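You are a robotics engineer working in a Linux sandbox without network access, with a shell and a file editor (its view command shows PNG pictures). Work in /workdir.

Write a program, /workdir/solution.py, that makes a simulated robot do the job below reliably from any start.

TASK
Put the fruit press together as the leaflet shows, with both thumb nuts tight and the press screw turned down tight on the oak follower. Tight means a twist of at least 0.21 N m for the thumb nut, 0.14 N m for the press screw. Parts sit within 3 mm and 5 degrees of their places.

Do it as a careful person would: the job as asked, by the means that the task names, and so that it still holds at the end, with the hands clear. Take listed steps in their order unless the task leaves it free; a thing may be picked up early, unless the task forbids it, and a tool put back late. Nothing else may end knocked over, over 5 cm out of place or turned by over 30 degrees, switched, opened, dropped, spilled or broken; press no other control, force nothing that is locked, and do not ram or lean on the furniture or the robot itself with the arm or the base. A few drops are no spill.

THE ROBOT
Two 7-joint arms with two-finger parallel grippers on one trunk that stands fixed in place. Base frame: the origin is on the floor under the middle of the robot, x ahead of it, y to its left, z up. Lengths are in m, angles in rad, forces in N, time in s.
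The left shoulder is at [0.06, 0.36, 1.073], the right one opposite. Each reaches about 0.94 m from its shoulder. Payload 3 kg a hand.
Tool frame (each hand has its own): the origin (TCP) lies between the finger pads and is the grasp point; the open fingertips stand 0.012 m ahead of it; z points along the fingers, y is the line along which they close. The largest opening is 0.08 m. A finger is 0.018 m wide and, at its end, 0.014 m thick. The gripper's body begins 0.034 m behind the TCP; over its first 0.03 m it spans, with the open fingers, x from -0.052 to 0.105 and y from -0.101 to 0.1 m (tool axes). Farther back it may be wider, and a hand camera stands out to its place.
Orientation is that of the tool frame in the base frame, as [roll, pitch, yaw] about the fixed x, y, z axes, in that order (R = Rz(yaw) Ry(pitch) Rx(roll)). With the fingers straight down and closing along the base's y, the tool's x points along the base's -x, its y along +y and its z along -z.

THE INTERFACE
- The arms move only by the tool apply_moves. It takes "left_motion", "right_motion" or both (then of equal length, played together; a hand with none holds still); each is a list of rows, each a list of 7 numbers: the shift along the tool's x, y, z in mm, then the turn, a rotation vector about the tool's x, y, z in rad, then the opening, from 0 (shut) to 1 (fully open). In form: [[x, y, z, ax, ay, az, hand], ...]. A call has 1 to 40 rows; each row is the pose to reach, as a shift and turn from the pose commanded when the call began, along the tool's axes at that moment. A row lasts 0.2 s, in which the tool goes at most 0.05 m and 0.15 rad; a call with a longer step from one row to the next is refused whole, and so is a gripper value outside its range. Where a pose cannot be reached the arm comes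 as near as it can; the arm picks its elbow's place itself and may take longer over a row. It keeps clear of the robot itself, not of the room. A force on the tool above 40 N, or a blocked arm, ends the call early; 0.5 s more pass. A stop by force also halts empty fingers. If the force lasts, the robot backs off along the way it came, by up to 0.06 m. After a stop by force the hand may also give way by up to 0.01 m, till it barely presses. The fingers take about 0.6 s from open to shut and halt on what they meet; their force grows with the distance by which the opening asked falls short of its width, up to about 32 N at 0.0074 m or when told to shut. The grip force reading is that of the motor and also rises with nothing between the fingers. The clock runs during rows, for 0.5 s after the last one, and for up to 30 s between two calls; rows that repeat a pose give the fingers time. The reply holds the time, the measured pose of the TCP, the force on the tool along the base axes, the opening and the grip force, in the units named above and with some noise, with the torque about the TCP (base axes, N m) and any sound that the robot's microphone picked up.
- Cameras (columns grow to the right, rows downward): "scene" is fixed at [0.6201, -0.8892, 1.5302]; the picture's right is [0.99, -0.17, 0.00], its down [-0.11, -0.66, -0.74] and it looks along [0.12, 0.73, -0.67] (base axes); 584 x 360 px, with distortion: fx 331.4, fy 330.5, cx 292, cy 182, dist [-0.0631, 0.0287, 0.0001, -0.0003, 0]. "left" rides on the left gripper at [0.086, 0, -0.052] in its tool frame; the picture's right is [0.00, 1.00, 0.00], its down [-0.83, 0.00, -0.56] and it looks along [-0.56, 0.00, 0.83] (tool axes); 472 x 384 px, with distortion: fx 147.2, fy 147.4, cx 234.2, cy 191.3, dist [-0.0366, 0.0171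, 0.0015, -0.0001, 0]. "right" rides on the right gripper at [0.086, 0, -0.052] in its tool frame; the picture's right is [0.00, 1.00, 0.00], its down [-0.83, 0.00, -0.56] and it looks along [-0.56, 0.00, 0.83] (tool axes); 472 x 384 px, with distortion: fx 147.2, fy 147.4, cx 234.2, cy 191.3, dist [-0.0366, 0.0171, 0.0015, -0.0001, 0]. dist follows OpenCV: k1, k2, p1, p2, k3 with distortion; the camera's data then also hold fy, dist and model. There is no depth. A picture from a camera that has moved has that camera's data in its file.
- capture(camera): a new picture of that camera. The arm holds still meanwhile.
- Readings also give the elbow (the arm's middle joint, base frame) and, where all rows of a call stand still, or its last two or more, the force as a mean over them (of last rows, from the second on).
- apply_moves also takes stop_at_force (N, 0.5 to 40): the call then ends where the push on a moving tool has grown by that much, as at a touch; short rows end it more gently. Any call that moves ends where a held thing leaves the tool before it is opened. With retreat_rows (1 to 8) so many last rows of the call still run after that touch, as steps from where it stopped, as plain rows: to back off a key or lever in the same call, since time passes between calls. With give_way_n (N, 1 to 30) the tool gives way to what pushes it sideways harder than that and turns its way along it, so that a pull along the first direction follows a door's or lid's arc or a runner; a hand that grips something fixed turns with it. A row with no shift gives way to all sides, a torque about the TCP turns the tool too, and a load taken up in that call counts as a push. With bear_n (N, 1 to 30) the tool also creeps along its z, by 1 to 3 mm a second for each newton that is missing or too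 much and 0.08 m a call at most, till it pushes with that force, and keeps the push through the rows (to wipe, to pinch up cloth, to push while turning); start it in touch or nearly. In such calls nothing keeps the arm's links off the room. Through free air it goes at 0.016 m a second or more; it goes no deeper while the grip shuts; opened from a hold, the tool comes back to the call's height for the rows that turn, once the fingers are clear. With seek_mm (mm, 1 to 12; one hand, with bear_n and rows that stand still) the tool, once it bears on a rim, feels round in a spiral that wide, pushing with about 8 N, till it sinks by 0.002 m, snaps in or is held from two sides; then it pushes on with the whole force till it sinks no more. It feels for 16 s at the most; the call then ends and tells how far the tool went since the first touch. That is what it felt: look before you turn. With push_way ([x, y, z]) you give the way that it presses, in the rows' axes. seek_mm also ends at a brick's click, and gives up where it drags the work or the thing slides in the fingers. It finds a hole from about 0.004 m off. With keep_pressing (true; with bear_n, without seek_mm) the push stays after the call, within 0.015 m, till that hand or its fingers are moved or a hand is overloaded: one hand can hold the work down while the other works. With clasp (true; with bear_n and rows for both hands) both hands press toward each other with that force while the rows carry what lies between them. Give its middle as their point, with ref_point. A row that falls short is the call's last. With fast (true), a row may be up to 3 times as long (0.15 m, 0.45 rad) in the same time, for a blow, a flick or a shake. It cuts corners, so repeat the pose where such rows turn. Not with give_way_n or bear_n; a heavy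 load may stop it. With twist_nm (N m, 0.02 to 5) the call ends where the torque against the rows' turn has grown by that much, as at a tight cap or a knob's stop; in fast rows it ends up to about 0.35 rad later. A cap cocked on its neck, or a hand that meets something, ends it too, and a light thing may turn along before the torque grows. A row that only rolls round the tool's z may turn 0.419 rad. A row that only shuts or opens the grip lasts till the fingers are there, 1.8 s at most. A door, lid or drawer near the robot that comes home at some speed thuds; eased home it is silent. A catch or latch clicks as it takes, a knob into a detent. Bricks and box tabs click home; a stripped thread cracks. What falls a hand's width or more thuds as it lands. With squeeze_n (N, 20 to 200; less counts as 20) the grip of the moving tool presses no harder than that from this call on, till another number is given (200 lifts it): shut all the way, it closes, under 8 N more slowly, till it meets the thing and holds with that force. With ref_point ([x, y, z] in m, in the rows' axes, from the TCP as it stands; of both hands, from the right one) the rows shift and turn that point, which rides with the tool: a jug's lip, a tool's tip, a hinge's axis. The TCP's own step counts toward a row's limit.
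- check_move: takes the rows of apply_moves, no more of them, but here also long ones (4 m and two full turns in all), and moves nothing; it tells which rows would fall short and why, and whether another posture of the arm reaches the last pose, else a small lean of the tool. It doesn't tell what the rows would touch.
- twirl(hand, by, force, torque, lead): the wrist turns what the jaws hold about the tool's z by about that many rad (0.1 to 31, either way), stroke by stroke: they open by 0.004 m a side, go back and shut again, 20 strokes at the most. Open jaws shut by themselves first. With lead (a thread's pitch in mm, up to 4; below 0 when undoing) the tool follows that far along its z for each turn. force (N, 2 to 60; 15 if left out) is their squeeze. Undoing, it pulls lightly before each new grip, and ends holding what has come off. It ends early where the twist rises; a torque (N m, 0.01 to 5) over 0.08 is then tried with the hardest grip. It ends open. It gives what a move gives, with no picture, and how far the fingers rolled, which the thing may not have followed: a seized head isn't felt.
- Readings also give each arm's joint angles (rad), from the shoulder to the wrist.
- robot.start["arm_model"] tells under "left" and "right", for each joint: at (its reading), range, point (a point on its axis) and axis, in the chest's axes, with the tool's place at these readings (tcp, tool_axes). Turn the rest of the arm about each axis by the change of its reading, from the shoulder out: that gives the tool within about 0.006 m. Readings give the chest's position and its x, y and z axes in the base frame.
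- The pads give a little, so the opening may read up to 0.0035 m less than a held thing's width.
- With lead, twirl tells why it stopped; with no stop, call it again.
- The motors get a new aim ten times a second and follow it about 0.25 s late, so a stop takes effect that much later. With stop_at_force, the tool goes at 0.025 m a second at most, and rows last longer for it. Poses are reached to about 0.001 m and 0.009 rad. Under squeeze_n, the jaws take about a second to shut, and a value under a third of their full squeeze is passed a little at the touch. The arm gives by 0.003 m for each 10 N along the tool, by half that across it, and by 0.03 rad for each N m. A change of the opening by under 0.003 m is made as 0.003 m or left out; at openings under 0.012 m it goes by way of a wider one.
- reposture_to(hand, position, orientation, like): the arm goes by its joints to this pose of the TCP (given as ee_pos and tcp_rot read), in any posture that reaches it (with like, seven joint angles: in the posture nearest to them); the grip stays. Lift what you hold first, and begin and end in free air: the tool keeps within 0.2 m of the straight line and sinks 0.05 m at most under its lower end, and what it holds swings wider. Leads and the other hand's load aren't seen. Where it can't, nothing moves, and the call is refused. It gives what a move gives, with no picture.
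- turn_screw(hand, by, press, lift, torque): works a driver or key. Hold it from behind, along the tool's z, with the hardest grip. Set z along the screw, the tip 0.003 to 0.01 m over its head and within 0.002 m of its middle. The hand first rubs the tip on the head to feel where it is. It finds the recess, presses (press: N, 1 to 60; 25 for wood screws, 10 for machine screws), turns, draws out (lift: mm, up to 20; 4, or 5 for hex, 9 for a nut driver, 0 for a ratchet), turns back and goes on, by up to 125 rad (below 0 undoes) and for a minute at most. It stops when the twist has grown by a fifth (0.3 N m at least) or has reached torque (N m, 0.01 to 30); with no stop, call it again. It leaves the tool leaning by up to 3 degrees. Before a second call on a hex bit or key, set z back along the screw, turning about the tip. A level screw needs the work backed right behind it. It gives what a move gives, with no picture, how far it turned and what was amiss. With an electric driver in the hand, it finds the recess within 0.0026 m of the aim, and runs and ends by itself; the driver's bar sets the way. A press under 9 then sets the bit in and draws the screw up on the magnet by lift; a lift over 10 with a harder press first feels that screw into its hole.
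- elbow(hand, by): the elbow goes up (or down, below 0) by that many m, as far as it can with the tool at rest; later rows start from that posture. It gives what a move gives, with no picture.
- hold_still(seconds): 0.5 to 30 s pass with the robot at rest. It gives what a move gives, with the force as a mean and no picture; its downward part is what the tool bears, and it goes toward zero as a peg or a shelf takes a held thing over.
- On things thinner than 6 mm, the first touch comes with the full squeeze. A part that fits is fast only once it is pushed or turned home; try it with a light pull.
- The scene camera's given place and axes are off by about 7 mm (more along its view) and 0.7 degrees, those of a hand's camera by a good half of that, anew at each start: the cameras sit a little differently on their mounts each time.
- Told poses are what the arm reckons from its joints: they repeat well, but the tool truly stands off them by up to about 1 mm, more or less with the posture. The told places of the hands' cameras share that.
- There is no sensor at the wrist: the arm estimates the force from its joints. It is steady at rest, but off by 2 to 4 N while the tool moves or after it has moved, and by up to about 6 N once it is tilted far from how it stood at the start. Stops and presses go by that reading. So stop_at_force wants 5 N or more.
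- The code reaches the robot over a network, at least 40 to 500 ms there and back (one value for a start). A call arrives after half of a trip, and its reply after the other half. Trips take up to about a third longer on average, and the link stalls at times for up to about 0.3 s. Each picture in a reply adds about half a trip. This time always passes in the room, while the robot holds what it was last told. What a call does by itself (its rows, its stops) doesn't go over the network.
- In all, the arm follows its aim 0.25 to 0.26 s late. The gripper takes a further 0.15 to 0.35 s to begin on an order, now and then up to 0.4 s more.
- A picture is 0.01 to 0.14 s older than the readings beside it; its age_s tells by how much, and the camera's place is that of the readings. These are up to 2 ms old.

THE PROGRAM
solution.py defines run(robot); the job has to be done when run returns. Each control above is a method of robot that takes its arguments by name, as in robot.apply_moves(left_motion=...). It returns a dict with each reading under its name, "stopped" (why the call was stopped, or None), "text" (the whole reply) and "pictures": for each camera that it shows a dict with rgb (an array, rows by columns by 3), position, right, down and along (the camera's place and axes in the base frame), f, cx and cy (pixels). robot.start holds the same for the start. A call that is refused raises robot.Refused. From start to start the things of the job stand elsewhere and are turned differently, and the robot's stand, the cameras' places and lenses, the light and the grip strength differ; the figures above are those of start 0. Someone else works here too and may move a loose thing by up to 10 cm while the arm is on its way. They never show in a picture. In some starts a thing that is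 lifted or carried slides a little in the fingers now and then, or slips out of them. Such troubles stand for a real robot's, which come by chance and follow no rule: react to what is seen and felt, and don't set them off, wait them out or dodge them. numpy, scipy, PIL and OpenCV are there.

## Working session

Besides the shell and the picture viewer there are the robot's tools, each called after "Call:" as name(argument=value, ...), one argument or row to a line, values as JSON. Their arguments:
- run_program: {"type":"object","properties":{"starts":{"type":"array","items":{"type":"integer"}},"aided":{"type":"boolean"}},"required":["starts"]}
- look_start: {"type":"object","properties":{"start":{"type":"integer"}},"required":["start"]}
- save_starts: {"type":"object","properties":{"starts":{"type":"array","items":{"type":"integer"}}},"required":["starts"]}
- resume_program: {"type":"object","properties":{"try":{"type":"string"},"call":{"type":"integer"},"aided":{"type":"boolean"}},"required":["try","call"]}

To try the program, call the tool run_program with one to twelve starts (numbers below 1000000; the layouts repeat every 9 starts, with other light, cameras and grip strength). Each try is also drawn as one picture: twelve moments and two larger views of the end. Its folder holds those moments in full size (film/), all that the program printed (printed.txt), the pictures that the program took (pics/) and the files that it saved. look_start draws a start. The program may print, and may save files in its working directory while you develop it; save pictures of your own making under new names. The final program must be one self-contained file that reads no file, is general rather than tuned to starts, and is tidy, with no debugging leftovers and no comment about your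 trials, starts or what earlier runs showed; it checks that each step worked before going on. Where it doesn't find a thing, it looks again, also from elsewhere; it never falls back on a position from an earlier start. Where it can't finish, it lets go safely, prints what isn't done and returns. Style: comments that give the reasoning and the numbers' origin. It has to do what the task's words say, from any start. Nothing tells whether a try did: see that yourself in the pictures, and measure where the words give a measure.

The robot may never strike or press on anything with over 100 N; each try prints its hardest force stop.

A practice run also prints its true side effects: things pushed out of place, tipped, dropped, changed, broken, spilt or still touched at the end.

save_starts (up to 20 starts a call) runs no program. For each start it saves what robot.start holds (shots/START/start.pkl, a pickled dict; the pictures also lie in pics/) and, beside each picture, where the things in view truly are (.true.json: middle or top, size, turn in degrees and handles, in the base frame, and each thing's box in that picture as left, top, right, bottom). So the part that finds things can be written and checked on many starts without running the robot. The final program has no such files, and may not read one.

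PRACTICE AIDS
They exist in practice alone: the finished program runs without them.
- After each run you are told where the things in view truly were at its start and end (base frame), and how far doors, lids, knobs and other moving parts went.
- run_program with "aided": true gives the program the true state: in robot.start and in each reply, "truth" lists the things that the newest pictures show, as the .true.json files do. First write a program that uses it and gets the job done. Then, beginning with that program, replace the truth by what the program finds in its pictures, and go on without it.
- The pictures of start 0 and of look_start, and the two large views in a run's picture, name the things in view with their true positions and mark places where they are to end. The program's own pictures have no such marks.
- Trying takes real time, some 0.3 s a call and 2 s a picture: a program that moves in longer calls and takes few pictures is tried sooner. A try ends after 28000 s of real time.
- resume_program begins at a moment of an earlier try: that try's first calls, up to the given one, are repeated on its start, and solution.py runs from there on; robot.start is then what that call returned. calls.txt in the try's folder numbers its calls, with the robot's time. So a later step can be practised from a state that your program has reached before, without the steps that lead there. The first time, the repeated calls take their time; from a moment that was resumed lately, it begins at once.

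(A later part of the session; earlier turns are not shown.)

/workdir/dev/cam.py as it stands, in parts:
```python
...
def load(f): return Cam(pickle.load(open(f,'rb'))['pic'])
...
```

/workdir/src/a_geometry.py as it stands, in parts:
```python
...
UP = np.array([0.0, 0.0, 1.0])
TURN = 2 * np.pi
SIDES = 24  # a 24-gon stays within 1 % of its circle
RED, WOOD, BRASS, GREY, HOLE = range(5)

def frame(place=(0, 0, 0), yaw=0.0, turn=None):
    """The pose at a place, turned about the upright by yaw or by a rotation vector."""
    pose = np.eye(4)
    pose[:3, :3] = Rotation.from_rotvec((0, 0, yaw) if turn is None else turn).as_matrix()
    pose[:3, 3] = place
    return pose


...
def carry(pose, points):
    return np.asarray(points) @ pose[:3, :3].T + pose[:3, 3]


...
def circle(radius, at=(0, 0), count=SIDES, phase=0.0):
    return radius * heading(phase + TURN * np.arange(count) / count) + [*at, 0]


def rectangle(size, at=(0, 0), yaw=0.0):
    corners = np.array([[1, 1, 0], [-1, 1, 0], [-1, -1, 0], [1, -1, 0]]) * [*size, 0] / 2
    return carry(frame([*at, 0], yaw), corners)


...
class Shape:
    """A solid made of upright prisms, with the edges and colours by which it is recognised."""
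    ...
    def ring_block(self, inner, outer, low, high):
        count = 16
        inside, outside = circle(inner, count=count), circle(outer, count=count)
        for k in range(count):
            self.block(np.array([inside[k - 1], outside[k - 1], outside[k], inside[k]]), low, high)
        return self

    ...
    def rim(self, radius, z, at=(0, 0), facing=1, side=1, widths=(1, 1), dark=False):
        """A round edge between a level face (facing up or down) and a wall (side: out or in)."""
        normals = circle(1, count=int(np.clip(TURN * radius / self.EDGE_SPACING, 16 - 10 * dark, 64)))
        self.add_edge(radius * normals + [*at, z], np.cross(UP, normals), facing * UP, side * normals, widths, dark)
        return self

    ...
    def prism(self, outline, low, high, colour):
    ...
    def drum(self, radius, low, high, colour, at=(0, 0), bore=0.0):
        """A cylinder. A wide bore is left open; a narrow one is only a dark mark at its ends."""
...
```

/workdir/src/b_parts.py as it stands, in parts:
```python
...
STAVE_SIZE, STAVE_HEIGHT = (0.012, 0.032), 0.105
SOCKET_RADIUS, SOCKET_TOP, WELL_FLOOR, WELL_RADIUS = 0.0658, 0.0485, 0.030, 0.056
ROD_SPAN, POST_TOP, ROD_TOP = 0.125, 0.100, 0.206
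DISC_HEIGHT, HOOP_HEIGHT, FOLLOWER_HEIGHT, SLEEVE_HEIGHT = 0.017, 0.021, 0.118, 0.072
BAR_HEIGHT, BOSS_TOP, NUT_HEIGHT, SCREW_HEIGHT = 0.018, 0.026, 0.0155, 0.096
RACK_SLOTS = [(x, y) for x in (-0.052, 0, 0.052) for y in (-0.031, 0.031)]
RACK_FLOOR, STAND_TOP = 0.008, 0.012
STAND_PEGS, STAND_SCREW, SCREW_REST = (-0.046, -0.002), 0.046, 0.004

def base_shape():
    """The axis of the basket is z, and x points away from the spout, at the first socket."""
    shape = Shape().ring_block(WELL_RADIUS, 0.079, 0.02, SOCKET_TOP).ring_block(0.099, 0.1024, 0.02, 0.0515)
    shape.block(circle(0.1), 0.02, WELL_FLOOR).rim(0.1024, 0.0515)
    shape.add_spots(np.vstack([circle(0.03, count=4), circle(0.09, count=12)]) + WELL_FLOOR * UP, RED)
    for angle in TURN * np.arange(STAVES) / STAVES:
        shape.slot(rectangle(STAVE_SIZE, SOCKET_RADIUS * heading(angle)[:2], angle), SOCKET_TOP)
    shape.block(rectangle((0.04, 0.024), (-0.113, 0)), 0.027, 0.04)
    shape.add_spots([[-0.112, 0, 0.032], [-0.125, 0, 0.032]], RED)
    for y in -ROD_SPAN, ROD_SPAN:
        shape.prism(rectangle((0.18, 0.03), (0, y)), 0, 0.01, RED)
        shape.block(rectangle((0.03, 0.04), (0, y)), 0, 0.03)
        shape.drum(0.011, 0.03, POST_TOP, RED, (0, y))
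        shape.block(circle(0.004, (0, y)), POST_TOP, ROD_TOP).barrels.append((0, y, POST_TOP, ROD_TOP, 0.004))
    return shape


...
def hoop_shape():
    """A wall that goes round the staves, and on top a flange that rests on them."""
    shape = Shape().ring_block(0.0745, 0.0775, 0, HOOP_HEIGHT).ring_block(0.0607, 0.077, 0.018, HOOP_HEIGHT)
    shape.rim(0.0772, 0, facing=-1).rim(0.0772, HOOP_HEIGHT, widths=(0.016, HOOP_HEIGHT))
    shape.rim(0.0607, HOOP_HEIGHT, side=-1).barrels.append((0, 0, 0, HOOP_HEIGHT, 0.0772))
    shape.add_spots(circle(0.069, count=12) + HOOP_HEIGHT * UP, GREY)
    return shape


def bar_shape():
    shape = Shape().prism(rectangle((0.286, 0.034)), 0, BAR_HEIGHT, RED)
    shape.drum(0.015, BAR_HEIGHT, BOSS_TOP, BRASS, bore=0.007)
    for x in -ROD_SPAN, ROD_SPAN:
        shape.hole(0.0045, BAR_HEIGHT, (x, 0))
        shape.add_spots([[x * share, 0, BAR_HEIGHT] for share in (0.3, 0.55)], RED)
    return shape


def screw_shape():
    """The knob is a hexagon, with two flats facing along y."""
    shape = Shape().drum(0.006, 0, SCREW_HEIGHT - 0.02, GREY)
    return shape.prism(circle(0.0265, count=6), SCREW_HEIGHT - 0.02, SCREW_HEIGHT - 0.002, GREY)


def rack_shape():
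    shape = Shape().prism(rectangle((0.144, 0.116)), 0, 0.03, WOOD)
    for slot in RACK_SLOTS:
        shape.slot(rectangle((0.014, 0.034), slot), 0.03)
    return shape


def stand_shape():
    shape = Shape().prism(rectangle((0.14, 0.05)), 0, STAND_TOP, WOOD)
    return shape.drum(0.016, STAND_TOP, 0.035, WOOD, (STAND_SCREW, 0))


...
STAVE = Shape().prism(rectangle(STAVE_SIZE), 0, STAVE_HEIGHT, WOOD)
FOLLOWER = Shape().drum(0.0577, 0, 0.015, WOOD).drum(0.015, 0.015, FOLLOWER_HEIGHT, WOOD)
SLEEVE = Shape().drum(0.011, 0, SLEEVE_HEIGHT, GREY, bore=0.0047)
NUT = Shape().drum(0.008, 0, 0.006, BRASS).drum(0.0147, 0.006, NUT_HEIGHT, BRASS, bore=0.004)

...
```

```bash
cd /workdir; cat dev/vt.py dev/dims.py dev/show.py dev/lib1.py; cat dev/lib0.py
```

```text
import sys,pickle,glob,os,time
src=''.join(open(f).read() for f in sorted(glob.glob('/workdir/src/[a-z]_*.py')))
exec(compile(src,'all','exec'))
np.set_printoptions(suppress=True,linewidth=200,precision=4)
CAMMOUNT=np.eye(4); CAMMOUNT[:3,:3]=Rotation.from_matrix(np.c_[[0,1,0],[-0.83,0,-0.56],[-0.56,0,0.83]]).as_matrix(); CAMMOUNT[:3,3]=[0.086,0,-0.052]
_H={}
def H(o):
    if o not in _H: _H[o]=finger_shape(o)
    return _H[o]
def caleye(c):
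    e=Eye(); e.correction=frame(c[:3],turn=-np.array(c[3:])); return e
def loadv(f,eye,o=0.08):
    d=pickle.load(open(f,'rb')); T=np.eye(4); T[:3,3],T[:3,:3]=d['tcp']
    return View(d['pic'],eye,Thing('hand',H(o),T))
def overlay(items,out='/workdir/tmp/a.png',cell=(600,450),cols=3,maxsc=6):
    ims=[]
    for it in items:
        v,things,others=it[:3]; label=it[3] if len(it)>3 else ''
        pts=[]
        for t in things:
            e,s=v.visible(t,others); M=inverse(v.pose)@t.pose
            pts.append((v.pixels(carry(M,e[:,:3]))[0],v.pixels(carry(M,s[:,:3]))[0]))
        allp=np.vstack([p[0] for p in pts]+[np.zeros((0,2))])
        if len(allp)==0: allp=np.array([[0,0],[472,300]])
        lo,hi=allp.min(0)-8,allp.max(0)+8; sc=min(maxsc,*(np.array(cell)/(hi-lo))); c=(lo+hi)/2
        A=np.array([[sc,0,cell[0]/2-sc*c[0]],[0,sc,cell[1]/2-sc*c[1]]])
        im=cv2.warpAffine(v.image[:,:,::-1].astype(np.uint8),A,cell,flags=cv2.INTER_CUBIC)
        for e,s in pts:
            for u in e@A[:,:2].T+A[:,2]: cv2.circle(im,tuple((u*8).astype(int)),8,(0,255,0),-1,cv2.LINE_AA,3)
            for u in s@A[:,:2].T+A[:,2]: cv2.circle(im,tuple((u*8).astype(int)),10,(255,255,0),-1,cv2.LINE_AA,3)
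        cv2.putText(im,label,(5,15),0,0.5,(0,255,255),1); ims.append(im)
    while len(ims)%cols: ims.append(ims[0]*0)
    cv2.imwrite(out,np.vstack([np.hstack(ims[i:i+cols]) for i in range(0,len(ims),cols)]))
def yawof(T): return bearing(T[:3,0])
exec(open('/workdir/dev/vt.py').read())
from scipy.optimize import least_squares
eL=caleye([-0.001,-0.0023,-0.0102,-0.0055,-0.0056,-0.007]); eR=caleye([0.0001,0.0035,-0.004,0.0065,0.0007,0.007])
L=lambda f,o=0.08: loadv(f'/workdir/runs/{f}.pkl',eL,o); R=lambda f,o=0.08: loadv(f'/workdir/runs/{f}.pkl',eR,o)
L('011_start9/ls0'); R('011_start9/rs0')
def dimfit(build,par,views,others=[],reaches=(6,4,3,2,1.5),fixed=()):
    # build(par) -> list of things ; nearest-sample association by finite differences of edge position
    par=dict(par); keys=[k for k in par if k not in fixed]
    from scipy.spatial import cKDTree
    for reach in reaches:
      for it in range(2):
        ts=build(par); J=[];r=[];W=[]
        alt=[build({**par,k:par[k]+(2e-3 if k.startswith('a') else 1e-4)}) for k in keys]
        for v in views:
            for i,t in enumerate(ts):
                e,_=v.visible(t,others+ts)
                if not len(e): continue
                m,n,w=v.find_edges(e,t.pose,reach); P=carry(t.pose,e[:,:3]); u=v.pixels(carry(inverse(v.pose),P))[0]; miss=((u-m)*n).sum(1)
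                cols=[]
                for k,a in zip(keys,alt):
                    e2=a[i].shape.outline((inverse(a[i].pose)@v.pose)[:3,3],v.focal[0]); P2=carry(a[i].pose,e2[:,:3])
                    d,j=cKDTree(P2).query(P); u2=v.pixels(carry(inverse(v.pose),P2[j]))[0]
                    cols.append(np.where(d<6e-4,((u2-u)*n).sum(1),0)/(2e-3 if k.startswith('a') else 1e-4))
                J.append(np.array(cols).T); r.append(miss); W.append(w/(1+(miss/(0.3*reach))**2))
        J=np.vstack(J);r=np.concatenate(r);W=np.concatenate(W)
        Hs=J.T@(J*W[:,None])+np.diag([1/0.1**2 if k.startswith('a') else 1/0.002**2 for k in keys])
        d=-np.linalg.solve(Hs,J.T@(r*W))
        for k,x in zip(keys,d): par[k]+=x
    sd=np.sqrt(np.diag(np.linalg.inv(Hs)))
    print(' '.join(f'{k}={par[k]:.4f}({s*1000:.1f})' for k,s in zip(keys,sd)),'mad',np.median(abs(r)).round(2),len(r))
    return par
import sys,pickle,cv2,numpy as np
# show.py out scale cols files...
out,sc,cols=sys.argv[1],float(sys.argv[2]),int(sys.argv[3])
ims=[]
for f in sys.argv[4:]:
    crop=None
    if ':' in f: f,c=f.split(':'); crop=[int(x) for x in c.split(',')]
    im=pickle.load(open(f,'rb'))['pic']['rgb'][:,:,::-1].copy() if f.endswith('pkl') else cv2.imread(f)
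    if crop: im=im[crop[1]:crop[3],crop[0]:crop[2]]
    im=cv2.resize(im,None,fx=sc,fy=sc,interpolation=cv2.INTER_CUBIC)
    cv2.putText(im,f.split('/')[-1],(5,15),0,0.5,(0,255,0),1)
    ims.append(im)
h=max(i.shape[0] for i in ims);w=max(i.shape[1] for i in ims)
ims=[cv2.copyMakeBorder(i,0,h-i.shape[0],0,w-i.shape[1],0) for i in ims]
while len(ims)%cols: ims.append(np.zeros_like(ims[0]))
cv2.imwrite(out,np.vstack([np.hstack(ims[i:i+cols]) for i in range(0,len(ims),cols)]))
import sys; sys.path.insert(0,'/workdir/dev')
from fit0 import *
pb,cr=pickle.load(open('/workdir/tmp/base.pk','rb')); cl=pickle.load(open('/workdir/tmp/cl.pk','rb'))
CAL={'left':cl,'right':cr}
def ori(yaw,ln): return Rot.from_rotvec([ln[1],-ln[0],0]).as_matrix()@down(yaw)
class Arm:
    def __init__(s,b,h):
        s.b=b;s.h=h;s.o=b.open[h];s.yaw=0.;s.sync()
    def sync(s):
        s.p,s.R=s.b.pose(s.h); z=s.R[:,2]; n=np.hypot(z[0],z[1]); s.ln=z[:2]/max(n,1e-9)*np.arctan2(n,-z[2])
        M=Rot.from_rotvec([s.ln[1],-s.ln[0],0]).as_matrix().T@s.R; y=np.arctan2(-M[1,0],-M[0,0])
        q7=s.b.last[s.h+'_joint angles'][6]; az=np.arctan2(*(s.p-SH[s.h])[1::-1]); g=az+q7*(1 if s.h=='left' else -1)
        s.yaw=y+2*np.pi*np.round((g-y)/2/np.pi)
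    def go(s,p=None,yaw=None,ln=None,o=None,step=0.04,hold=0,**kw):
        p=s.p if p is None else np.array(p,float); yaw=s.yaw if yaw is None else yaw; ln=s.ln if ln is None else np.array(ln,float)
        if abs(yaw-s.yaw)>2.8: s.go((p+s.p)/2,(yaw+s.yaw)/2,(ln+s.ln)/2)
        if o is not None: s.o=o
        n=int(max(1,np.ceil(np.linalg.norm(p-s.p)/step),np.ceil((abs(yaw-s.yaw)+np.linalg.norm(ln-s.ln))/0.14)))
        rows=[]
        for k in range(1,n+1):
            t=k/n; R=ori(s.yaw+t*(yaw-s.yaw),s.ln+t*(ln-s.ln))
            rows.append([*map(float,s.R.T@(p-s.p)*1000*t),*map(float,Rot.from_matrix(s.R.T@R).as_rotvec()),float(s.o)])
        r=s.b.last=s.b.r.apply_moves(**{s.h+'_motion':rows+[rows[-1]]*hold},**kw)
        mp,mR=s.b.pose(s.h)
        if r['stopped'] and "row's line" in r['stopped']:
            e=(p-s.p)/np.linalg.norm(p-s.p); s.p=s.p+e*(e@(mp-s.p))
        elif r['stopped'] or 'bear_n' in kw: s.sync(); print('STOP',r['stopped'])
        else:
            s.p,s.R,s.yaw,s.ln=p,R,yaw,ln
            if np.linalg.norm(mp-p)>0.002: print('OFF',np.round(p,3),np.round(mp-p,4),round(stretch(s.h,p,R),3))
        return r
    def P(s,t=''): P(s.b.last,s.h,t)
    def fityaw(s,yaw,p,per=np.pi):
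        az=np.arctan2(*(np.array(p)-SH[s.h])[1::-1]); mid=az+(-0.5 if s.h=='left' else 0.5)
        return yaw+per*np.round((mid-yaw)/per)
def V(x,y,z=0): return np.array([x,y,z],float)
def U(a): return V(np.cos(a),np.sin(a))
def sock(p,c):
    L=[]
    for k in range(11):
        a=p['yaw']+k*2*np.pi/11
        L.append(rect([p['x']+p['rs']*np.cos(a),p['y']+p['rs']*np.sin(a),p['zr']],a+np.pi/2,p['w'],p['t'],5,2))
    return [(cat(L),(1,0,0))]
import numpy as np, cv2, pickle, time
from scipy.spatial.transform import Rotation as Rot
def rpy(r): return Rot.from_euler('xyz', r).as_matrix()
def down(yaw=0.0, pitch=0.0):
    # fingers down, camera toward the robot at yaw 0; pitch>0 leans fingers forward (+x)
    return Rot.from_euler('z', yaw).as_matrix() @ Rot.from_euler('y', -pitch).as_matrix() @ np.diag([-1.,1,-1])
class Bot:
    def __init__(s, robot):
        s.r = robot; s.last = robot.start; s.open = {h: min(1,robot.start[h+'_gripper_width']/0.08) for h in('left','right')}; s.n=0
    def pose(s,h): return np.array(s.last[h+'_ee_pos']), rpy(s.last[h+'_tcp_rot'])
    def rows(s,h,p,R,o,step=0.04,rot=0.14):
        p0,R0=s.pose(h)
        d=R0.T@(np.array(p)-p0); w=Rot.from_matrix(R0.T@R).as_rotvec()
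        n=int(max(1,np.ceil(np.linalg.norm(d)/step),np.ceil(np.linalg.norm(w)/rot)))
        return [[*(d*1000*k/n),*(w*k/n),o] for k in range(1,n+1)]
    def move(s,h,p,R=None,o=None,step=0.04,hold=0,**kw):
        if R is None: R=s.pose(h)[1]
        if o is not None: s.open[h]=o
        rows=s.rows(h,p,R,s.open[h],step)
        rows+= [rows[-1]]*hold
        rows=[[float(x) for x in r] for r in rows]
        s.last=s.r.apply_moves(**{h+'_motion':rows},**kw)
        if s.last['stopped']: print('STOP',s.last['stopped'])
        return s.last
    def snap(s,c,name=None):
        r=s.r.capture(camera=c)
        p=r['pictures'][c]
        s.n+=1
        pickle.dump(dict(pic=p,tcp=s.pose(c) if c!='scene' else None,truth=r.get('truth')),open(f'{name or s.n}.pkl','wb'))
        return p
SH={'left':np.array([0.06,0.36,1.073]),'right':np.array([0.06,-0.36,1.073])}
def stretch(h,p,R):
    z=R[:,2]; v=np.array(p)-0.207*z-SH[h]; a=v@z; rho=np.linalg.norm(v-a*z)
    return np.hypot(a,rho-0.088)
def camat(c,R):
    return np.array(c)-R@np.array([0.086,0,-0.052])
def lean(yaw,ang,toward):
    # fingers lean by ang toward the horizontal direction 'toward'
    ax=np.array([np.sin(toward),-np.cos(toward),0])
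    return Rot.from_rotvec(ax*ang).as_matrix()@down(yaw)
def rel(b,h,d,n=1,hold=0,w=(0,0,0),**kw):
    R=b.pose(h)[1]; d=R.T@np.array(d,float)*1000; w=R.T@np.array(w,float)
    rows=[[*map(float,d*k/n),*map(float,w*k/n),float(b.open[h])] for k in range(1,n+1)]
    b.last=b.r.apply_moves(**{h+'_motion':rows+[rows[-1]]*hold},**kw); return b.last
def P(r,h='right',t=''): print(t,r['time'],r[h+'_ee_pos'],r[h+'_tcp_rot'],r[h+'_wrist_force'],r[h+'_ft_torque'],r[h+'_gripper_width'],r[h+'_finger_force'],(r['stopped'] or '')[:90])
Z=np.array([0,0,1.])
```

View /workdir/start0/pics/000_scene.png

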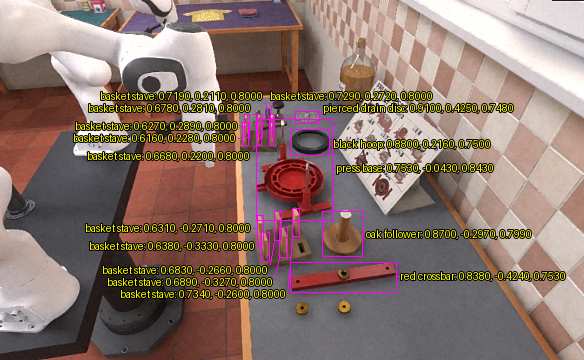

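```bash
cd /workdir; ls runs/011_start1 runs/01[2-8]_start0 | head -220 | tr '\n' ' '; cat dev/e5.py; ls shots/0; for f in dev/e*.py; do echo $f; grep -l "ls0" $f; done
```

```text
runs/011_start1: calls.txt film film.png lc0.pkl lc1.pkl lc2.pkl lc3.pkl ls0.pkl ls1.pkl ls2.pkl pics printed.txt rc0.pkl rc1.pkl rc2.pkl rc3.pkl rs0.pkl rs1.pkl rs2.pkl solution.py start.pk  runs/012_start0: b1.pkl calls.txt d0.pkl d1.pkl d2.pkl film film.png pics printed.txt solution.py stleft.pkl stright.pkl  runs/013_start0: calls.txt film film.png h0.pkl h1.pkl h2.pkl pics printed.txt s1a.pkl s1b.pkl s1c.pkl s1d.pkl s1e.pkl s7.pkl s7b.pkl solution.py st.pkl  runs/014_start0: b0.pkl b1.pkl b2.pkl b3.pkl b4.pkl b5.pkl b6.pkl b7.pkl calls.txt f0.pkl f1.pkl f2.pkl f3.pkl f4.pkl f5.pkl f6.pkl film film.png h3.pkl h4.pkl h5.pkl h6.pkl h7.pkl h8.pkl h9.pkl pics printed.txt solution.py v00.pkl v01.pkl v02.pkl v03.pkl v04.pkl v05.pkl v10.pkl v11.pkl v12.pkl v13.pkl v14.pkl v15.pkl  runs/015_start0: b1.pkl b2.pkl b2b.pkl b3.pkl b4.pkl b5.pkl b6.pkl b7.pkl calls.txt film film.png n0.pkl n1.pkl n2.pkl n3.pkl n4.pkl pics printed.txt solution.py v00.pkl v01.pkl v02.pkl v03.pkl v04.pkl v05.pkl  runs/016_start0: b1.pkl b2.pkl b2b.pkl b3.pkl b4.pkl b5.pkl b6.pkl b7.pkl calls.txt film film.png n0.pkl n1.pkl n2.pkl n3.pkl n4.pkl n5.pkl n60.pkl n61.pkl n62.pkl pics printed.txt solution.py v00.pkl v01.pkl v02.pkl v03.pkl v04.pkl v05.pkl  runs/017_start0: c0.pkl c1.pkl c2.pkl c3.pkl c4.pkl c5.pkl c6.pkl calls.txt film film.png n0.pkl n1.pkl n2.pkl n3.pkl n4.pkl n5.pkl pics printed.txt solution.py  runs/018_start0: c70.pkl calls.txt e0.pkl e1.pkl e2.pkl e3.pkl film film.png pics printed.txt solution.py def run(robot):
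    b=Bot(robot); Rr=Arm(b,'right'); Ll=Arm(b,'left')
    A=V(0.7669,-0.0409)
    Rr.go(A+Z*0.98,0,o=0); Rr.go(A+Z*0.787-V(0.038,0))
    for i in range(2): Rr.go(Rr.p-V(0.047,0),step=0.0015); Rr.P()
    Rr.go(Rr.p+V(0.03,0)); Rr.go(Rr.p+Z*0.1); Rr.go(o=1)
    c=Cam(b.snap('right','b1'))
    best=None
    p=dict(pb); hk=b.pose('right')[0]
    sc=[]
    for dx in np.arange(-0.012,0.012,0.002):
      for dy in np.arange(-0.012,0.012,0.002):
        for da in np.arange(-0.2,0.2,0.03):
            q=dict(pb,x=0.688+dx,y=-0.043+dy,yaw=pb['yaw']+da); a=q['yaw']+np.arange(11)[:,None]*2*np.pi/11+np.array([-.17,0,.17,.285])
            uv=corr(c,cr).proj(np.stack([q['x']+.0658*np.cos(a),q['y']+.0658*np.sin(a),a*0+.7885],-1)).round().astype(int)
            v=c.rgb[uv[...,1],uv[...,0],0].astype(float); sc.append((v[:,3].sum()-v[:,:3].mean(1).sum(),q))
    p=max(sc,key=lambda t:t[0])[1]
    p,_=fit([c],sock,p,['x','y','yaw'],cr,rngs=(4,2,1.5))
    A=V(p['x'],p['y']); by=p['yaw']
    Rr.go(V(Rr.p[0],Rr.p[1],1.0)); Rr.go(V(0.55,-0.4,1.05))
    # disc
    D=V(0.9103,0.4246); th=0.35; az=0.08
    Ll.go(V(0.6,0.45,1.0),o=0.5); Ll.go(D+Z*0.95-0.03*U(az),az-np.pi,th*U(az)[:2]); G=V(0,0,0.759)-0.004*U(az)
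    Ll.go(D+G+Z*0.05); b.snap('left','d0'); Ll.go(D+G); Ll.go(o=0); Ll.P('disc'); Ll.go(D+G+Z*0.05); b.snap('left','d1'); Ll.P()
    Ll.go(D+Z*0.99-0.03*U(az)); Ll.go(A+G+Z*0.23); Ll.go(A+G+Z*0.055); b.snap('left','d2'); Ll.go(A+G+Z*0.02,stop_at_force=6,step=0.003); Ll.P('disc down')
    Ll.go(o=0.5); Ll.go(A+Z*1.0); 
    for arm,cen,ra,slots,ks in[(Ll,V(0.6728,0.25),-0.1626,[(i,j) for j in(-1,1) for i in(-1,0,1)],[3,0,1,2,4,5]),(Rr,V(0.6861,-0.296),0.1106,[(-1,-1),(0,-1),(-1,1),(0,1),(1,1)],[8,10,9,7,6])]:
        for (i,j),k in zip(slots,ks):
            S=cen+i*0.052*U(ra)+j*0.031*U(ra+np.pi/2); an=by+k*2*np.pi/11; T=A+0.0658*U(an)
            y0=arm.fityaw(ra+np.pi/2,S); y1=arm.fityaw(an+np.pi/2,T)
            th=0.44 if k in(3,8) else 0
            th*=np.sign(U(y1)@U(by)); sh=-0.004*np.sign(th)
            arm.go(S+Z*0.99+sh*U(y0),y0,th*U(y0)[:2],o=0.3); arm.go(S+Z*0.844+sh*U(y0)); arm.go(o=0); arm.go(S+Z*1.06+sh*U(y0))
            arm.go(T+Z*1.06+sh*U(y1),y1,th*U(y1)[:2]); arm.go(T+Z*0.888+sh*U(y1))
            arm.go(T+Z*0.86+sh*U(y1),stop_at_force=7,step=0.003); arm.P(f'stave {k}')
            arm.go(o=0.25); arm.go(arm.p+Z*0.125)
        arm.go(A+Z*0.99,0,(0,0),o=1); b.snap(arm.h,'st'+arm.h)
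        arm.go(V(0.55,np.sign(cen[1])*0.4,1.05),0,(0,0))
    print('BASE',A,by)
pics
start.pkl
dev/e1.py
dev/e10.py
dev/e11.py
dev/e12.py
dev/e13.py
dev/e2.py
dev/e3.py
dev/e4.py
dev/e5.py
dev/e6.py
dev/e7.py
dev/e8.py
dev/e9.py
```

```bash
cd /workdir; cat runs/011_start1/solution.py; cat runs/011_start1/calls.txt | head -60; python3 dev/show.py tmp/a.png 1.3 3 runs/011_start1/{ls0,ls1,ls2,rs0,rs1,rs2,lc0,lc1,lc2}.pkl
```

```text
import numpy as np, cv2, pickle, time
from scipy.spatial.transform import Rotation as Rot
def rpy(r): return Rot.from_euler('xyz', r).as_matrix()
def down(yaw=0.0, pitch=0.0):
    # fingers down, camera toward the robot at yaw 0; pitch>0 leans fingers forward (+x)
    return Rot.from_euler('z', yaw).as_matrix() @ Rot.from_euler('y', -pitch).as_matrix() @ np.diag([-1.,1,-1])
class Bot:
    def __init__(s, robot):
        s.r = robot; s.last = robot.start; s.open = {h: min(1,robot.start[h+'_gripper_width']/0.08) for h in('left','right')}; s.n=0
    def pose(s,h): return np.array(s.last[h+'_ee_pos']), rpy(s.last[h+'_tcp_rot'])
    def rows(s,h,p,R,o,step=0.04,rot=0.14):
        p0,R0=s.pose(h)
        d=R0.T@(np.array(p)-p0); w=Rot.from_matrix(R0.T@R).as_rotvec()
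        n=int(max(1,np.ceil(np.linalg.norm(d)/step),np.ceil(np.linalg.norm(w)/rot)))
        return [[*(d*1000*k/n),*(w*k/n),o] for k in range(1,n+1)]
    def move(s,h,p,R=None,o=None,step=0.04,hold=0,**kw):
        if R is None: R=s.pose(h)[1]
        if o is not None: s.open[h]=o
        rows=s.rows(h,p,R,s.open[h],step)
        rows+= [rows[-1]]*hold
        rows=[[float(x) for x in r] for r in rows]
        s.last=s.r.apply_moves(**{h+'_motion':rows},**kw)
        if s.last['stopped']: print('STOP',s.last['stopped'])
        return s.last
    def snap(s,c,name=None):
        r=s.r.capture(camera=c)
        p=r['pictures'][c]
        s.n+=1
        pickle.dump(dict(pic=p,tcp=s.pose(c) if c!='scene' else None,truth=r.get('truth')),open(f'{name or s.n}.pkl','wb'))
        return p
SH={'left':np.array([0.06,0.36,1.073]),'right':np.array([0.06,-0.36,1.073])}
def stretch(h,p,R):
    z=R[:,2]; v=np.array(p)-0.207*z-SH[h]; a=v@z; rho=np.linalg.norm(v-a*z)
    return np.hypot(a,rho-0.088)
def camat(c,R):
    return np.array(c)-R@np.array([0.086,0,-0.052])
def lean(yaw,ang,toward):
    # fingers lean by ang toward the horizontal direction 'toward'
    ax=np.array([np.sin(toward),-np.cos(toward),0])
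    return Rot.from_rotvec(ax*ang).as_matrix()@down(yaw)
def rel(b,h,d,n=1,hold=0,w=(0,0,0),**kw):
    R=b.pose(h)[1]; d=R.T@np.array(d,float)*1000; w=R.T@np.array(w,float)
    rows=[[*map(float,d*k/n),*map(float,w*k/n),float(b.open[h])] for k in range(1,n+1)]
    b.last=b.r.apply_moves(**{h+'_motion':rows+[rows[-1]]*hold},**kw); return b.last
def P(r,h='right',t=''): print(t,r['time'],r[h+'_ee_pos'],r[h+'_tcp_rot'],r[h+'_wrist_force'],r[h+'_ft_torque'],r[h+'_gripper_width'],r[h+'_finger_force'],(r['stopped'] or '')[:90])
Z=np.array([0,0,1.])
import sys; sys.path.insert(0,'/workdir/dev')
from fit0 import *
pb,cr=pickle.load(open('/workdir/tmp/base.pk','rb')); cl=pickle.load(open('/workdir/tmp/cl.pk','rb'))
CAL={'left':cl,'right':cr}
def ori(yaw,ln): return Rot.from_rotvec([ln[1],-ln[0],0]).as_matrix()@down(yaw)
class Arm:
    def __init__(s,b,h):
        s.b=b;s.h=h;s.o=b.open[h];s.yaw=0.;s.sync()
    def sync(s):
        s.p,s.R=s.b.pose(s.h); z=s.R[:,2]; n=np.hypot(z[0],z[1]); s.ln=z[:2]/max(n,1e-9)*np.arctan2(n,-z[2])
        M=Rot.from_rotvec([s.ln[1],-s.ln[0],0]).as_matrix().T@s.R; y=np.arctan2(-M[1,0],-M[0,0])
        q7=s.b.last[s.h+'_joint angles'][6]; az=np.arctan2(*(s.p-SH[s.h])[1::-1]); g=az+q7*(1 if s.h=='left' else -1)
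        s.yaw=y+2*np.pi*np.round((g-y)/2/np.pi)
    def go(s,p=None,yaw=None,ln=None,o=None,step=0.04,hold=0,**kw):
        p=s.p if p is None else np.array(p,float); yaw=s.yaw if yaw is None else yaw; ln=s.ln if ln is None else np.array(ln,float)
        if abs(yaw-s.yaw)>2.8: s.go((p+s.p)/2,(yaw+s.yaw)/2,(ln+s.ln)/2)
        if o is not None: s.o=o
        n=int(max(1,np.ceil(np.linalg.norm(p-s.p)/step),np.ceil((abs(yaw-s.yaw)+np.linalg.norm(ln-s.ln))/0.14)))
        rows=[]
        for k in range(1,n+1):
            t=k/n; R=ori(s.yaw+t*(yaw-s.yaw),s.ln+t*(ln-s.ln))
            rows.append([*map(float,s.R.T@(p-s.p)*1000*t),*map(float,Rot.from_matrix(s.R.T@R).as_rotvec()),float(s.o)])
        r=s.b.last=s.b.r.apply_moves(**{s.h+'_motion':rows+[rows[-1]]*hold},**kw)
        mp,mR=s.b.pose(s.h)
        if r['stopped'] and "row's line" in r['stopped']:
            e=(p-s.p)/np.linalg.norm(p-s.p); s.p=s.p+e*(e@(mp-s.p))
        elif r['stopped'] or 'bear_n' in kw: s.sync(); print('STOP',r['stopped'])
        else:
            s.p,s.R,s.yaw,s.ln=p,R,yaw,ln
            if np.linalg.norm(mp-p)>0.002: print('OFF',np.round(p,3),np.round(mp-p,4),round(stretch(s.h,p,R),3))
        return r
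    def P(s,t=''): P(s.b.last,s.h,t)
    def fityaw(s,yaw,p,per=np.pi):
        az=np.arctan2(*(np.array(p)-SH[s.h])[1::-1]); mid=az+(-0.5 if s.h=='left' else 0.5)
        return yaw+per*np.round((mid-yaw)/per)
def V(x,y,z=0): return np.array([x,y,z],float)
def U(a): return V(np.cos(a),np.sin(a))
def sock(p,c):
    L=[]
    for k in range(11):
        a=p['yaw']+k*2*np.pi/11
        L.append(rect([p['x']+p['rs']*np.cos(a),p['y']+p['rs']*np.sin(a),p['zr']],a+np.pi/2,p['w'],p['t'],5,2))
    return [(cat(L),(1,0,0))]
def run(robot):
    b=Bot(robot); Rr=Arm(b,'right'); Ll=Arm(b,'left')
    T=robot.start['truth']; T=T['things'] if isinstance(T,dict) else T
    t=[x for x in T if x['name']=='press base'][0]; by=np.radians(t['yaw']+90); A=V(*t['centre'][:2])+0.014*U(by)
    pickle.dump(robot.start,open('start.pk','wb'))
    for a,s in((Ll,1),(Rr,-1)):
        a.go(V(0.66,0.33*s,1.05),0,step=0.05); b.snap(a.h,a.h[0]+'s0')
    for a,s in((Ll,1),(Rr,-1)):
        az=np.arctan2(*(A-SH[a.h])[1::-1])
        for k,(dy,th,back,z) in enumerate([(0,0.0,0.07,0.99),(-1.4*s,0.0,0.06,0.99),(1.2*s,0.3,0.03,0.99),(0,-0.25,0.10,1.0)]):
            a.go(A-back*U(az)+Z*z,az+dy,th*U(az)[:2],step=0.05); b.snap(a.h,a.h[0]+f'c{k}')
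        a.go(V(0.79,A[1]+0.36*s,0.99),0,(0,0),step=0.05); b.snap(a.h,a.h[0]+'s1')
        a.go(V(0.70,A[1]+0.30*s,0.93),-1.57*s,(0,0),step=0.05); b.snap(a.h,a.h[0]+'s2')
        a.go(V(0.6,0.42*s,1.03),-1.0*s,step=0.05)
1 1.7 s apply_moves
2 1.9 s capture
3 3.8 s apply_moves
4 4.0 s capture
5 5.7 s apply_moves
6 5.9 s capture
7 8.8 s apply_moves
8 9.1 s capture
9 14.2 s apply_moves
10 14.4 s capture
11 17.9 s apply_moves
12 18.1 s capture
13 20.4 s apply_moves
14 20.6 s capture
15 23.9 s apply_moves
16 24.1 s capture
17 26.2 s apply_moves
18 29.0 s apply_moves
19 29.2 s capture
20 31.9 s apply_moves
21 32.1 s capture
22 37.2 s apply_moves
23 37.5 s capture
24 40.3 s apply_moves
25 40.6 s capture
26 43.4 s apply_moves
27 43.7 s capture
28 46.9 s apply_moves
29 47.2 s capture
30 50.0 s apply_moves
```

View /workdir/tmp/a.png

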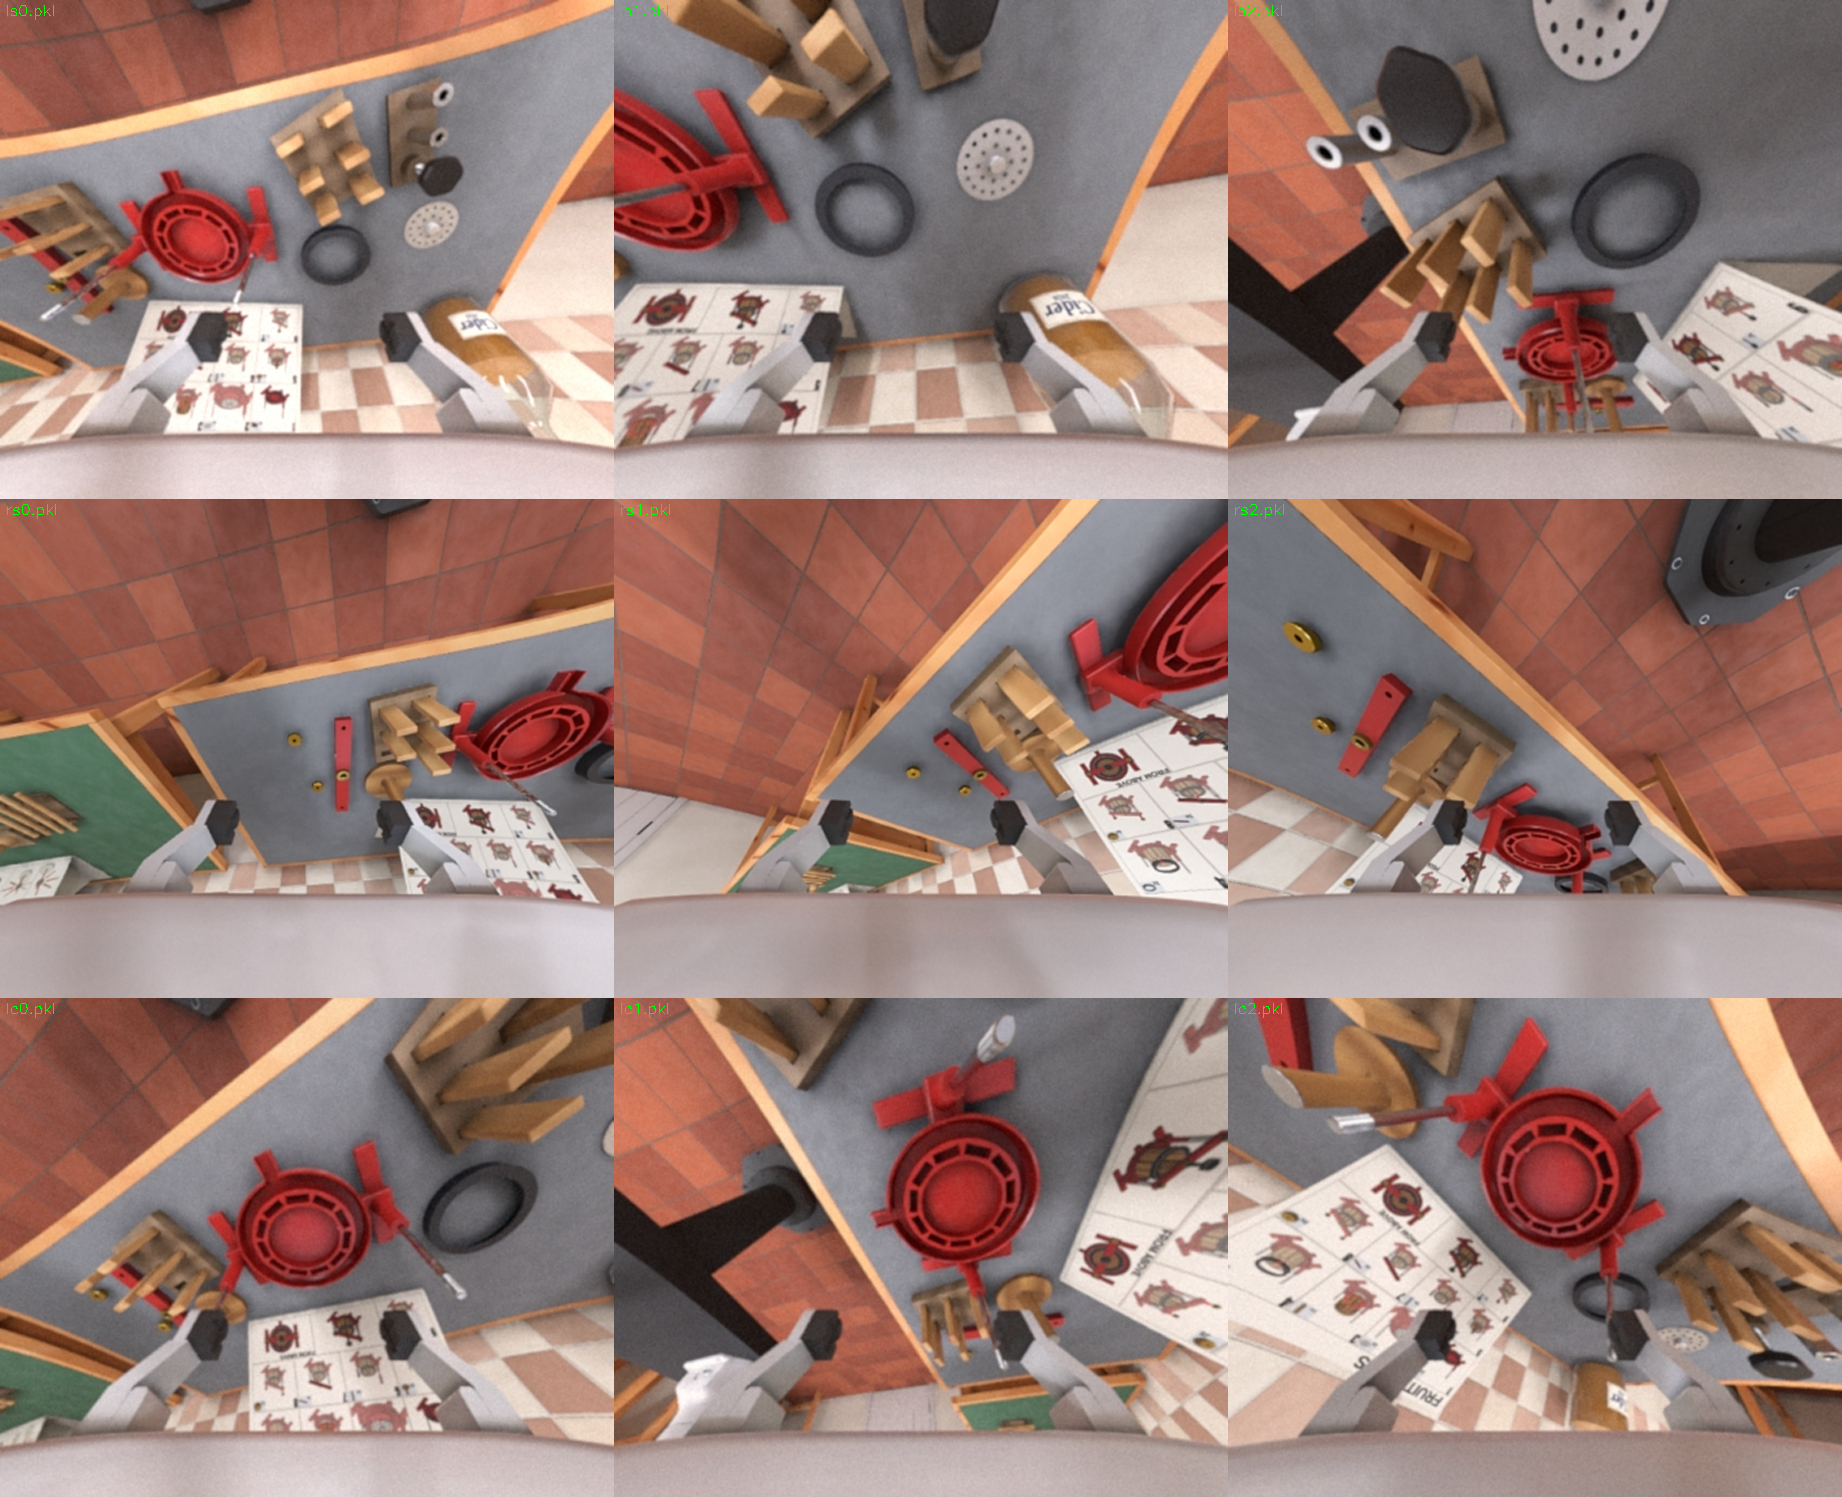

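```bash
cd /workdir; python3 - <<'E'
import re
s=open('src/b_parts.py').read()
s=s.replace("SOCKET_RADIUS, SOCKET_TOP, WELL_FLOOR, WELL_RADIUS = 0.0658, 0.0485,","SOCKET_RADIUS, SOCKET_TOP, WELL_FLOOR, WELL_RADIUS = 0.0658, 0.0484,")
s=s.replace("0.125, 0.100, 0.206","0.125, 0.100, 0.2055").replace("0.017, 0.021, 0.118, 0.072","0.017, 0.021, 0.1175, 0.072")
s=s.replace("0.018, 0.026, 0.0155, 0.096","0.0178, 0.0257, 0.0157, 0.1004")
s=s.replace("RACK_FLOOR, STAND_TOP = 0.008, 0.012\nSTAND_PEGS, STAND_SCREW, SCREW_REST = (-0.046, -0.002), 0.046, 0.004","RACK_FLOOR, RACK_TOP, STAND_TOP = 0.008, 0.0262, 0.012\nSTAND_PEGS, STAND_SCREW = (-0.052, -0.008), 0.04")
s=s.replace("ring_block(0.099, 0.1024, 0.02, 0.0515)","ring_block(0.099, 0.1026, 0.02, 0.0493)").replace("rim(0.1024, 0.0515)","rim(0.1026, 0.0493)")
s=s.replace("rectangle((0.18, 0.03), (0, y)), 0, 0.01, RED","rectangle((0.168, 0.026), (0, 1.008 * y)), 0, 0.012, RED")
s=s.replace("rectangle((0.03, 0.04), (0, y)), 0, 0.03)","rectangle((0.03, 0.0456), (0, 0.974 * y)), 0, 0.027)").replace("drum(0.011, 0.03, POST_TOP","drum(0.011, 0.027, POST_TOP")
s=s.replace("rectangle((0.286, 0.034))","rectangle((0.2855, 0.034))").replace("bore=0.007)","bore=0.0072)")
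s=s.replace('''    """The knob is a hexagon, with two flats facing along y."""
    shape = Shape().drum(0.006, 0, SCREW_HEIGHT - 0.02, GREY)
    return shape.prism(circle(0.0265, count=6), SCREW_HEIGHT - 0.02, SCREW_HEIGHT - 0.002, GREY)''','''    """The knob is a hexagon with cut corners; two of its flats face along y."""
    knob = np.vstack([carry(frame(yaw=TURN * (k + 0.5) / 6), [[0.025, -0.01, 0], [0.025, 0.01, 0]]) for k in range(6)])
    return Shape().drum(0.006, 0, 0.085, GREY).prism(knob, 0.085, 0.098, BLACK)''')
s=s.replace("rectangle((0.144, 0.116)), 0, 0.03, WOOD","rectangle((0.1475, 0.119)), 0, RACK_TOP, WOOD").replace("slot), 0.03)","slot), RACK_TOP)")
s=s.replace("rectangle((0.14, 0.05))","rectangle((0.14, 0.07))").replace("drum(0.016, STAND_TOP, 0.035","drum(0.02, STAND_TOP, 0.038")
s=s.replace("drum(0.0577, 0, 0.015, WOOD).drum(0.015,","drum(0.0575, 0, 0.015, WOOD).drum(0.0147,").replace("drum(0.011, 0, SLEEVE_HEIGHT, GREY, bore=0.0047)","drum(0.0108, 0, SLEEVE_HEIGHT, GREY, bore=0.0048)")
s=s.replace("drum(0.008, 0, 0.006, BRASS).drum(0.0147, 0.006,","drum(0.009, 0, 0.005, BRASS).drum(0.0145, 0.005,")
s=s.replace("HOOP_HEIGHT * UP, GREY)","HOOP_HEIGHT * UP, BLACK)")
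open('src/b_parts.py','w').write(s)
s=open('src/a_geometry.py').read()
s=s.replace("RED, WOOD, BRASS, GREY, HOLE = range(5)","RED, WOOD, BRASS, GREY, BLACK, HOLE = range(6)")
open('src/a_geometry.py','w').write(s)
import pickle,json,glob
d=pickle.load(open('runs/011_start1/start.pk','rb'))
print(d.keys()); T=d['truth']; print(type(T)); print(json.dumps(T)[:3000])
E
ls shots/0/pics
```

```text
dict_keys(['stopped', 'text', 'time', 'left_ee_pos', 'left_tcp_rot', 'left_wrist_force', 'left_ft_torque', 'left_gripper_width', 'left_finger_force', 'left_joint angles', 'left_elbow', 'right_ee_pos', 'right_tcp_rot', 'right_wrist_force', 'right_ft_torque', 'right_gripper_width', 'right_finger_force', 'right_joint angles', 'right_elbow', 'chest position', 'chest axes', 'truth', 'pictures', 'arm_model'])
<class 'list'>
[{"name": "press base", "centre": [0.758, 0.123, 0.843], "size": [0.29, 0.235, 0.206], "yaw": -84.0, "tilt": 0, "foot_top_z": [0.74, 0.946]}, {"name": "pierced drain disc", "centre": [0.754, 0.598, 0.748], "size": [0.109, 0.109, 0.017], "yaw": -82.0, "tilt": 0, "foot_top_z": [0.74, 0.757]}, {"name": "basket stave", "centre": [0.567, 0.366, 0.8], "size": [0.032, 0.012, 0.105], "yaw": -59.0, "tilt": 0, "foot_top_z": [0.748, 0.853]}, {"name": "basket stave", "centre": [0.599, 0.313, 0.8], "size": [0.032, 0.012, 0.105], "yaw": -59.0, "tilt": 0, "foot_top_z": [0.748, 0.853]}, {"name": "basket stave", "centre": [0.612, 0.393, 0.8], "size": [0.032, 0.012, 0.105], "yaw": -59.0, "tilt": 0, "foot_top_z": [0.748, 0.853]}, {"name": "basket stave", "centre": [0.644, 0.34, 0.8], "size": [0.032, 0.012, 0.105], "yaw": -59.0, "tilt": 0, "foot_top_z": [0.748, 0.853]}, {"name": "basket stave", "centre": [0.656, 0.42, 0.8], "size": [0.032, 0.012, 0.105], "yaw": -59.0, "tilt": 0, "foot_top_z":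 [0.748, 0.853]}, {"name": "basket stave", "centre": [0.688, 0.367, 0.8], "size": [0.032, 0.012, 0.105], "yaw": -59.0, "tilt": 0, "foot_top_z": [0.748, 0.853]}, {"name": "basket stave", "centre": [0.696, -0.116, 0.8], "size": [0.032, 0.012, 0.105], "yaw": -74.0, "tilt": 0, "foot_top_z": [0.748, 0.853]}, {"name": "basket stave", "centre": [0.713, -0.176, 0.8], "size": [0.032, 0.012, 0.105], "yaw": -74.0, "tilt": 0, "foot_top_z": [0.748, 0.853]}, {"name": "basket stave", "centre": [0.746, -0.102, 0.8], "size": [0.032, 0.012, 0.105], "yaw": -74.0, "tilt": 0, "foot_top_z": [0.748, 0.853]}, {"name": "basket stave", "centre": [0.763, -0.162, 0.8], "size": [0.032, 0.012, 0.105], "yaw": -74.0, "tilt": 0, "foot_top_z": [0.748, 0.853]}, {"name": "basket stave", "centre": [0.796, -0.088, 0.8], "size": [0.032, 0.012, 0.105], "yaw": -74.0, "tilt": 0, "foot_top_z": [0.748, 0.853]}, {"name": "black hoop", "centre": [0.832, 0.403, 0.75], "size": [0.157, 0.155, 0.021], "yaw": -82.0, "tilt": 0, "foot_top_z": [0.74, 0.761]}, {"name": "oak follower", "centre": [0.912, -0.121, 0.799], "size": [0.116, 0.116, 0.118], "yaw": -79.0, "tilt": 0, "foot_top_z": [0.74, 0.858]}, {"name": "red crossbar", "centre": [0.882, -0.241, 0.753], "size": [0.286, 0.034, 0.026], "yaw": 5.0, "tilt": 0, "foot_top_z": [0.74, 0.766]}]
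000_left.json
000_left.png
000_left.true.json
000_right.json
000_right.png
000_right.true.json
000_scene.json
000_scene.png
000_scene.true.json
```

```bash
cd /workdir; python3 dev/show.py tmp/a.png 1.3 3 runs/011_start?/ls1.pkl:0,0,472,320;  python3 dev/show.py tmp/b.png 1.3 3 runs/011_start?/rs0.pkl:0,0,472,320
```

```text
Traceback (most recent call last):
  File "/workdir/dev/show.py", line 8, in <module>
    im=pickle.load(open(f,'rb'))['pic']['rgb'][:,:,::-1].copy() if f.endswith('pkl') else cv2.imread(f)
                   ~~~~^^^^^^^^
FileNotFoundError: [Errno 2] No such file or directory: 'runs/011_start?/ls1.pkl'
Traceback (most recent call last):
  File "/workdir/dev/show.py", line 8, in <module>
    im=pickle.load(open(f,'rb'))['pic']['rgb'][:,:,::-1].copy() if f.endswith('pkl') else cv2.imread(f)
                   ~~~~^^^^^^^^
FileNotFoundError: [Errno 2] No such file or directory: 'runs/011_start?/rs0.pkl'
```

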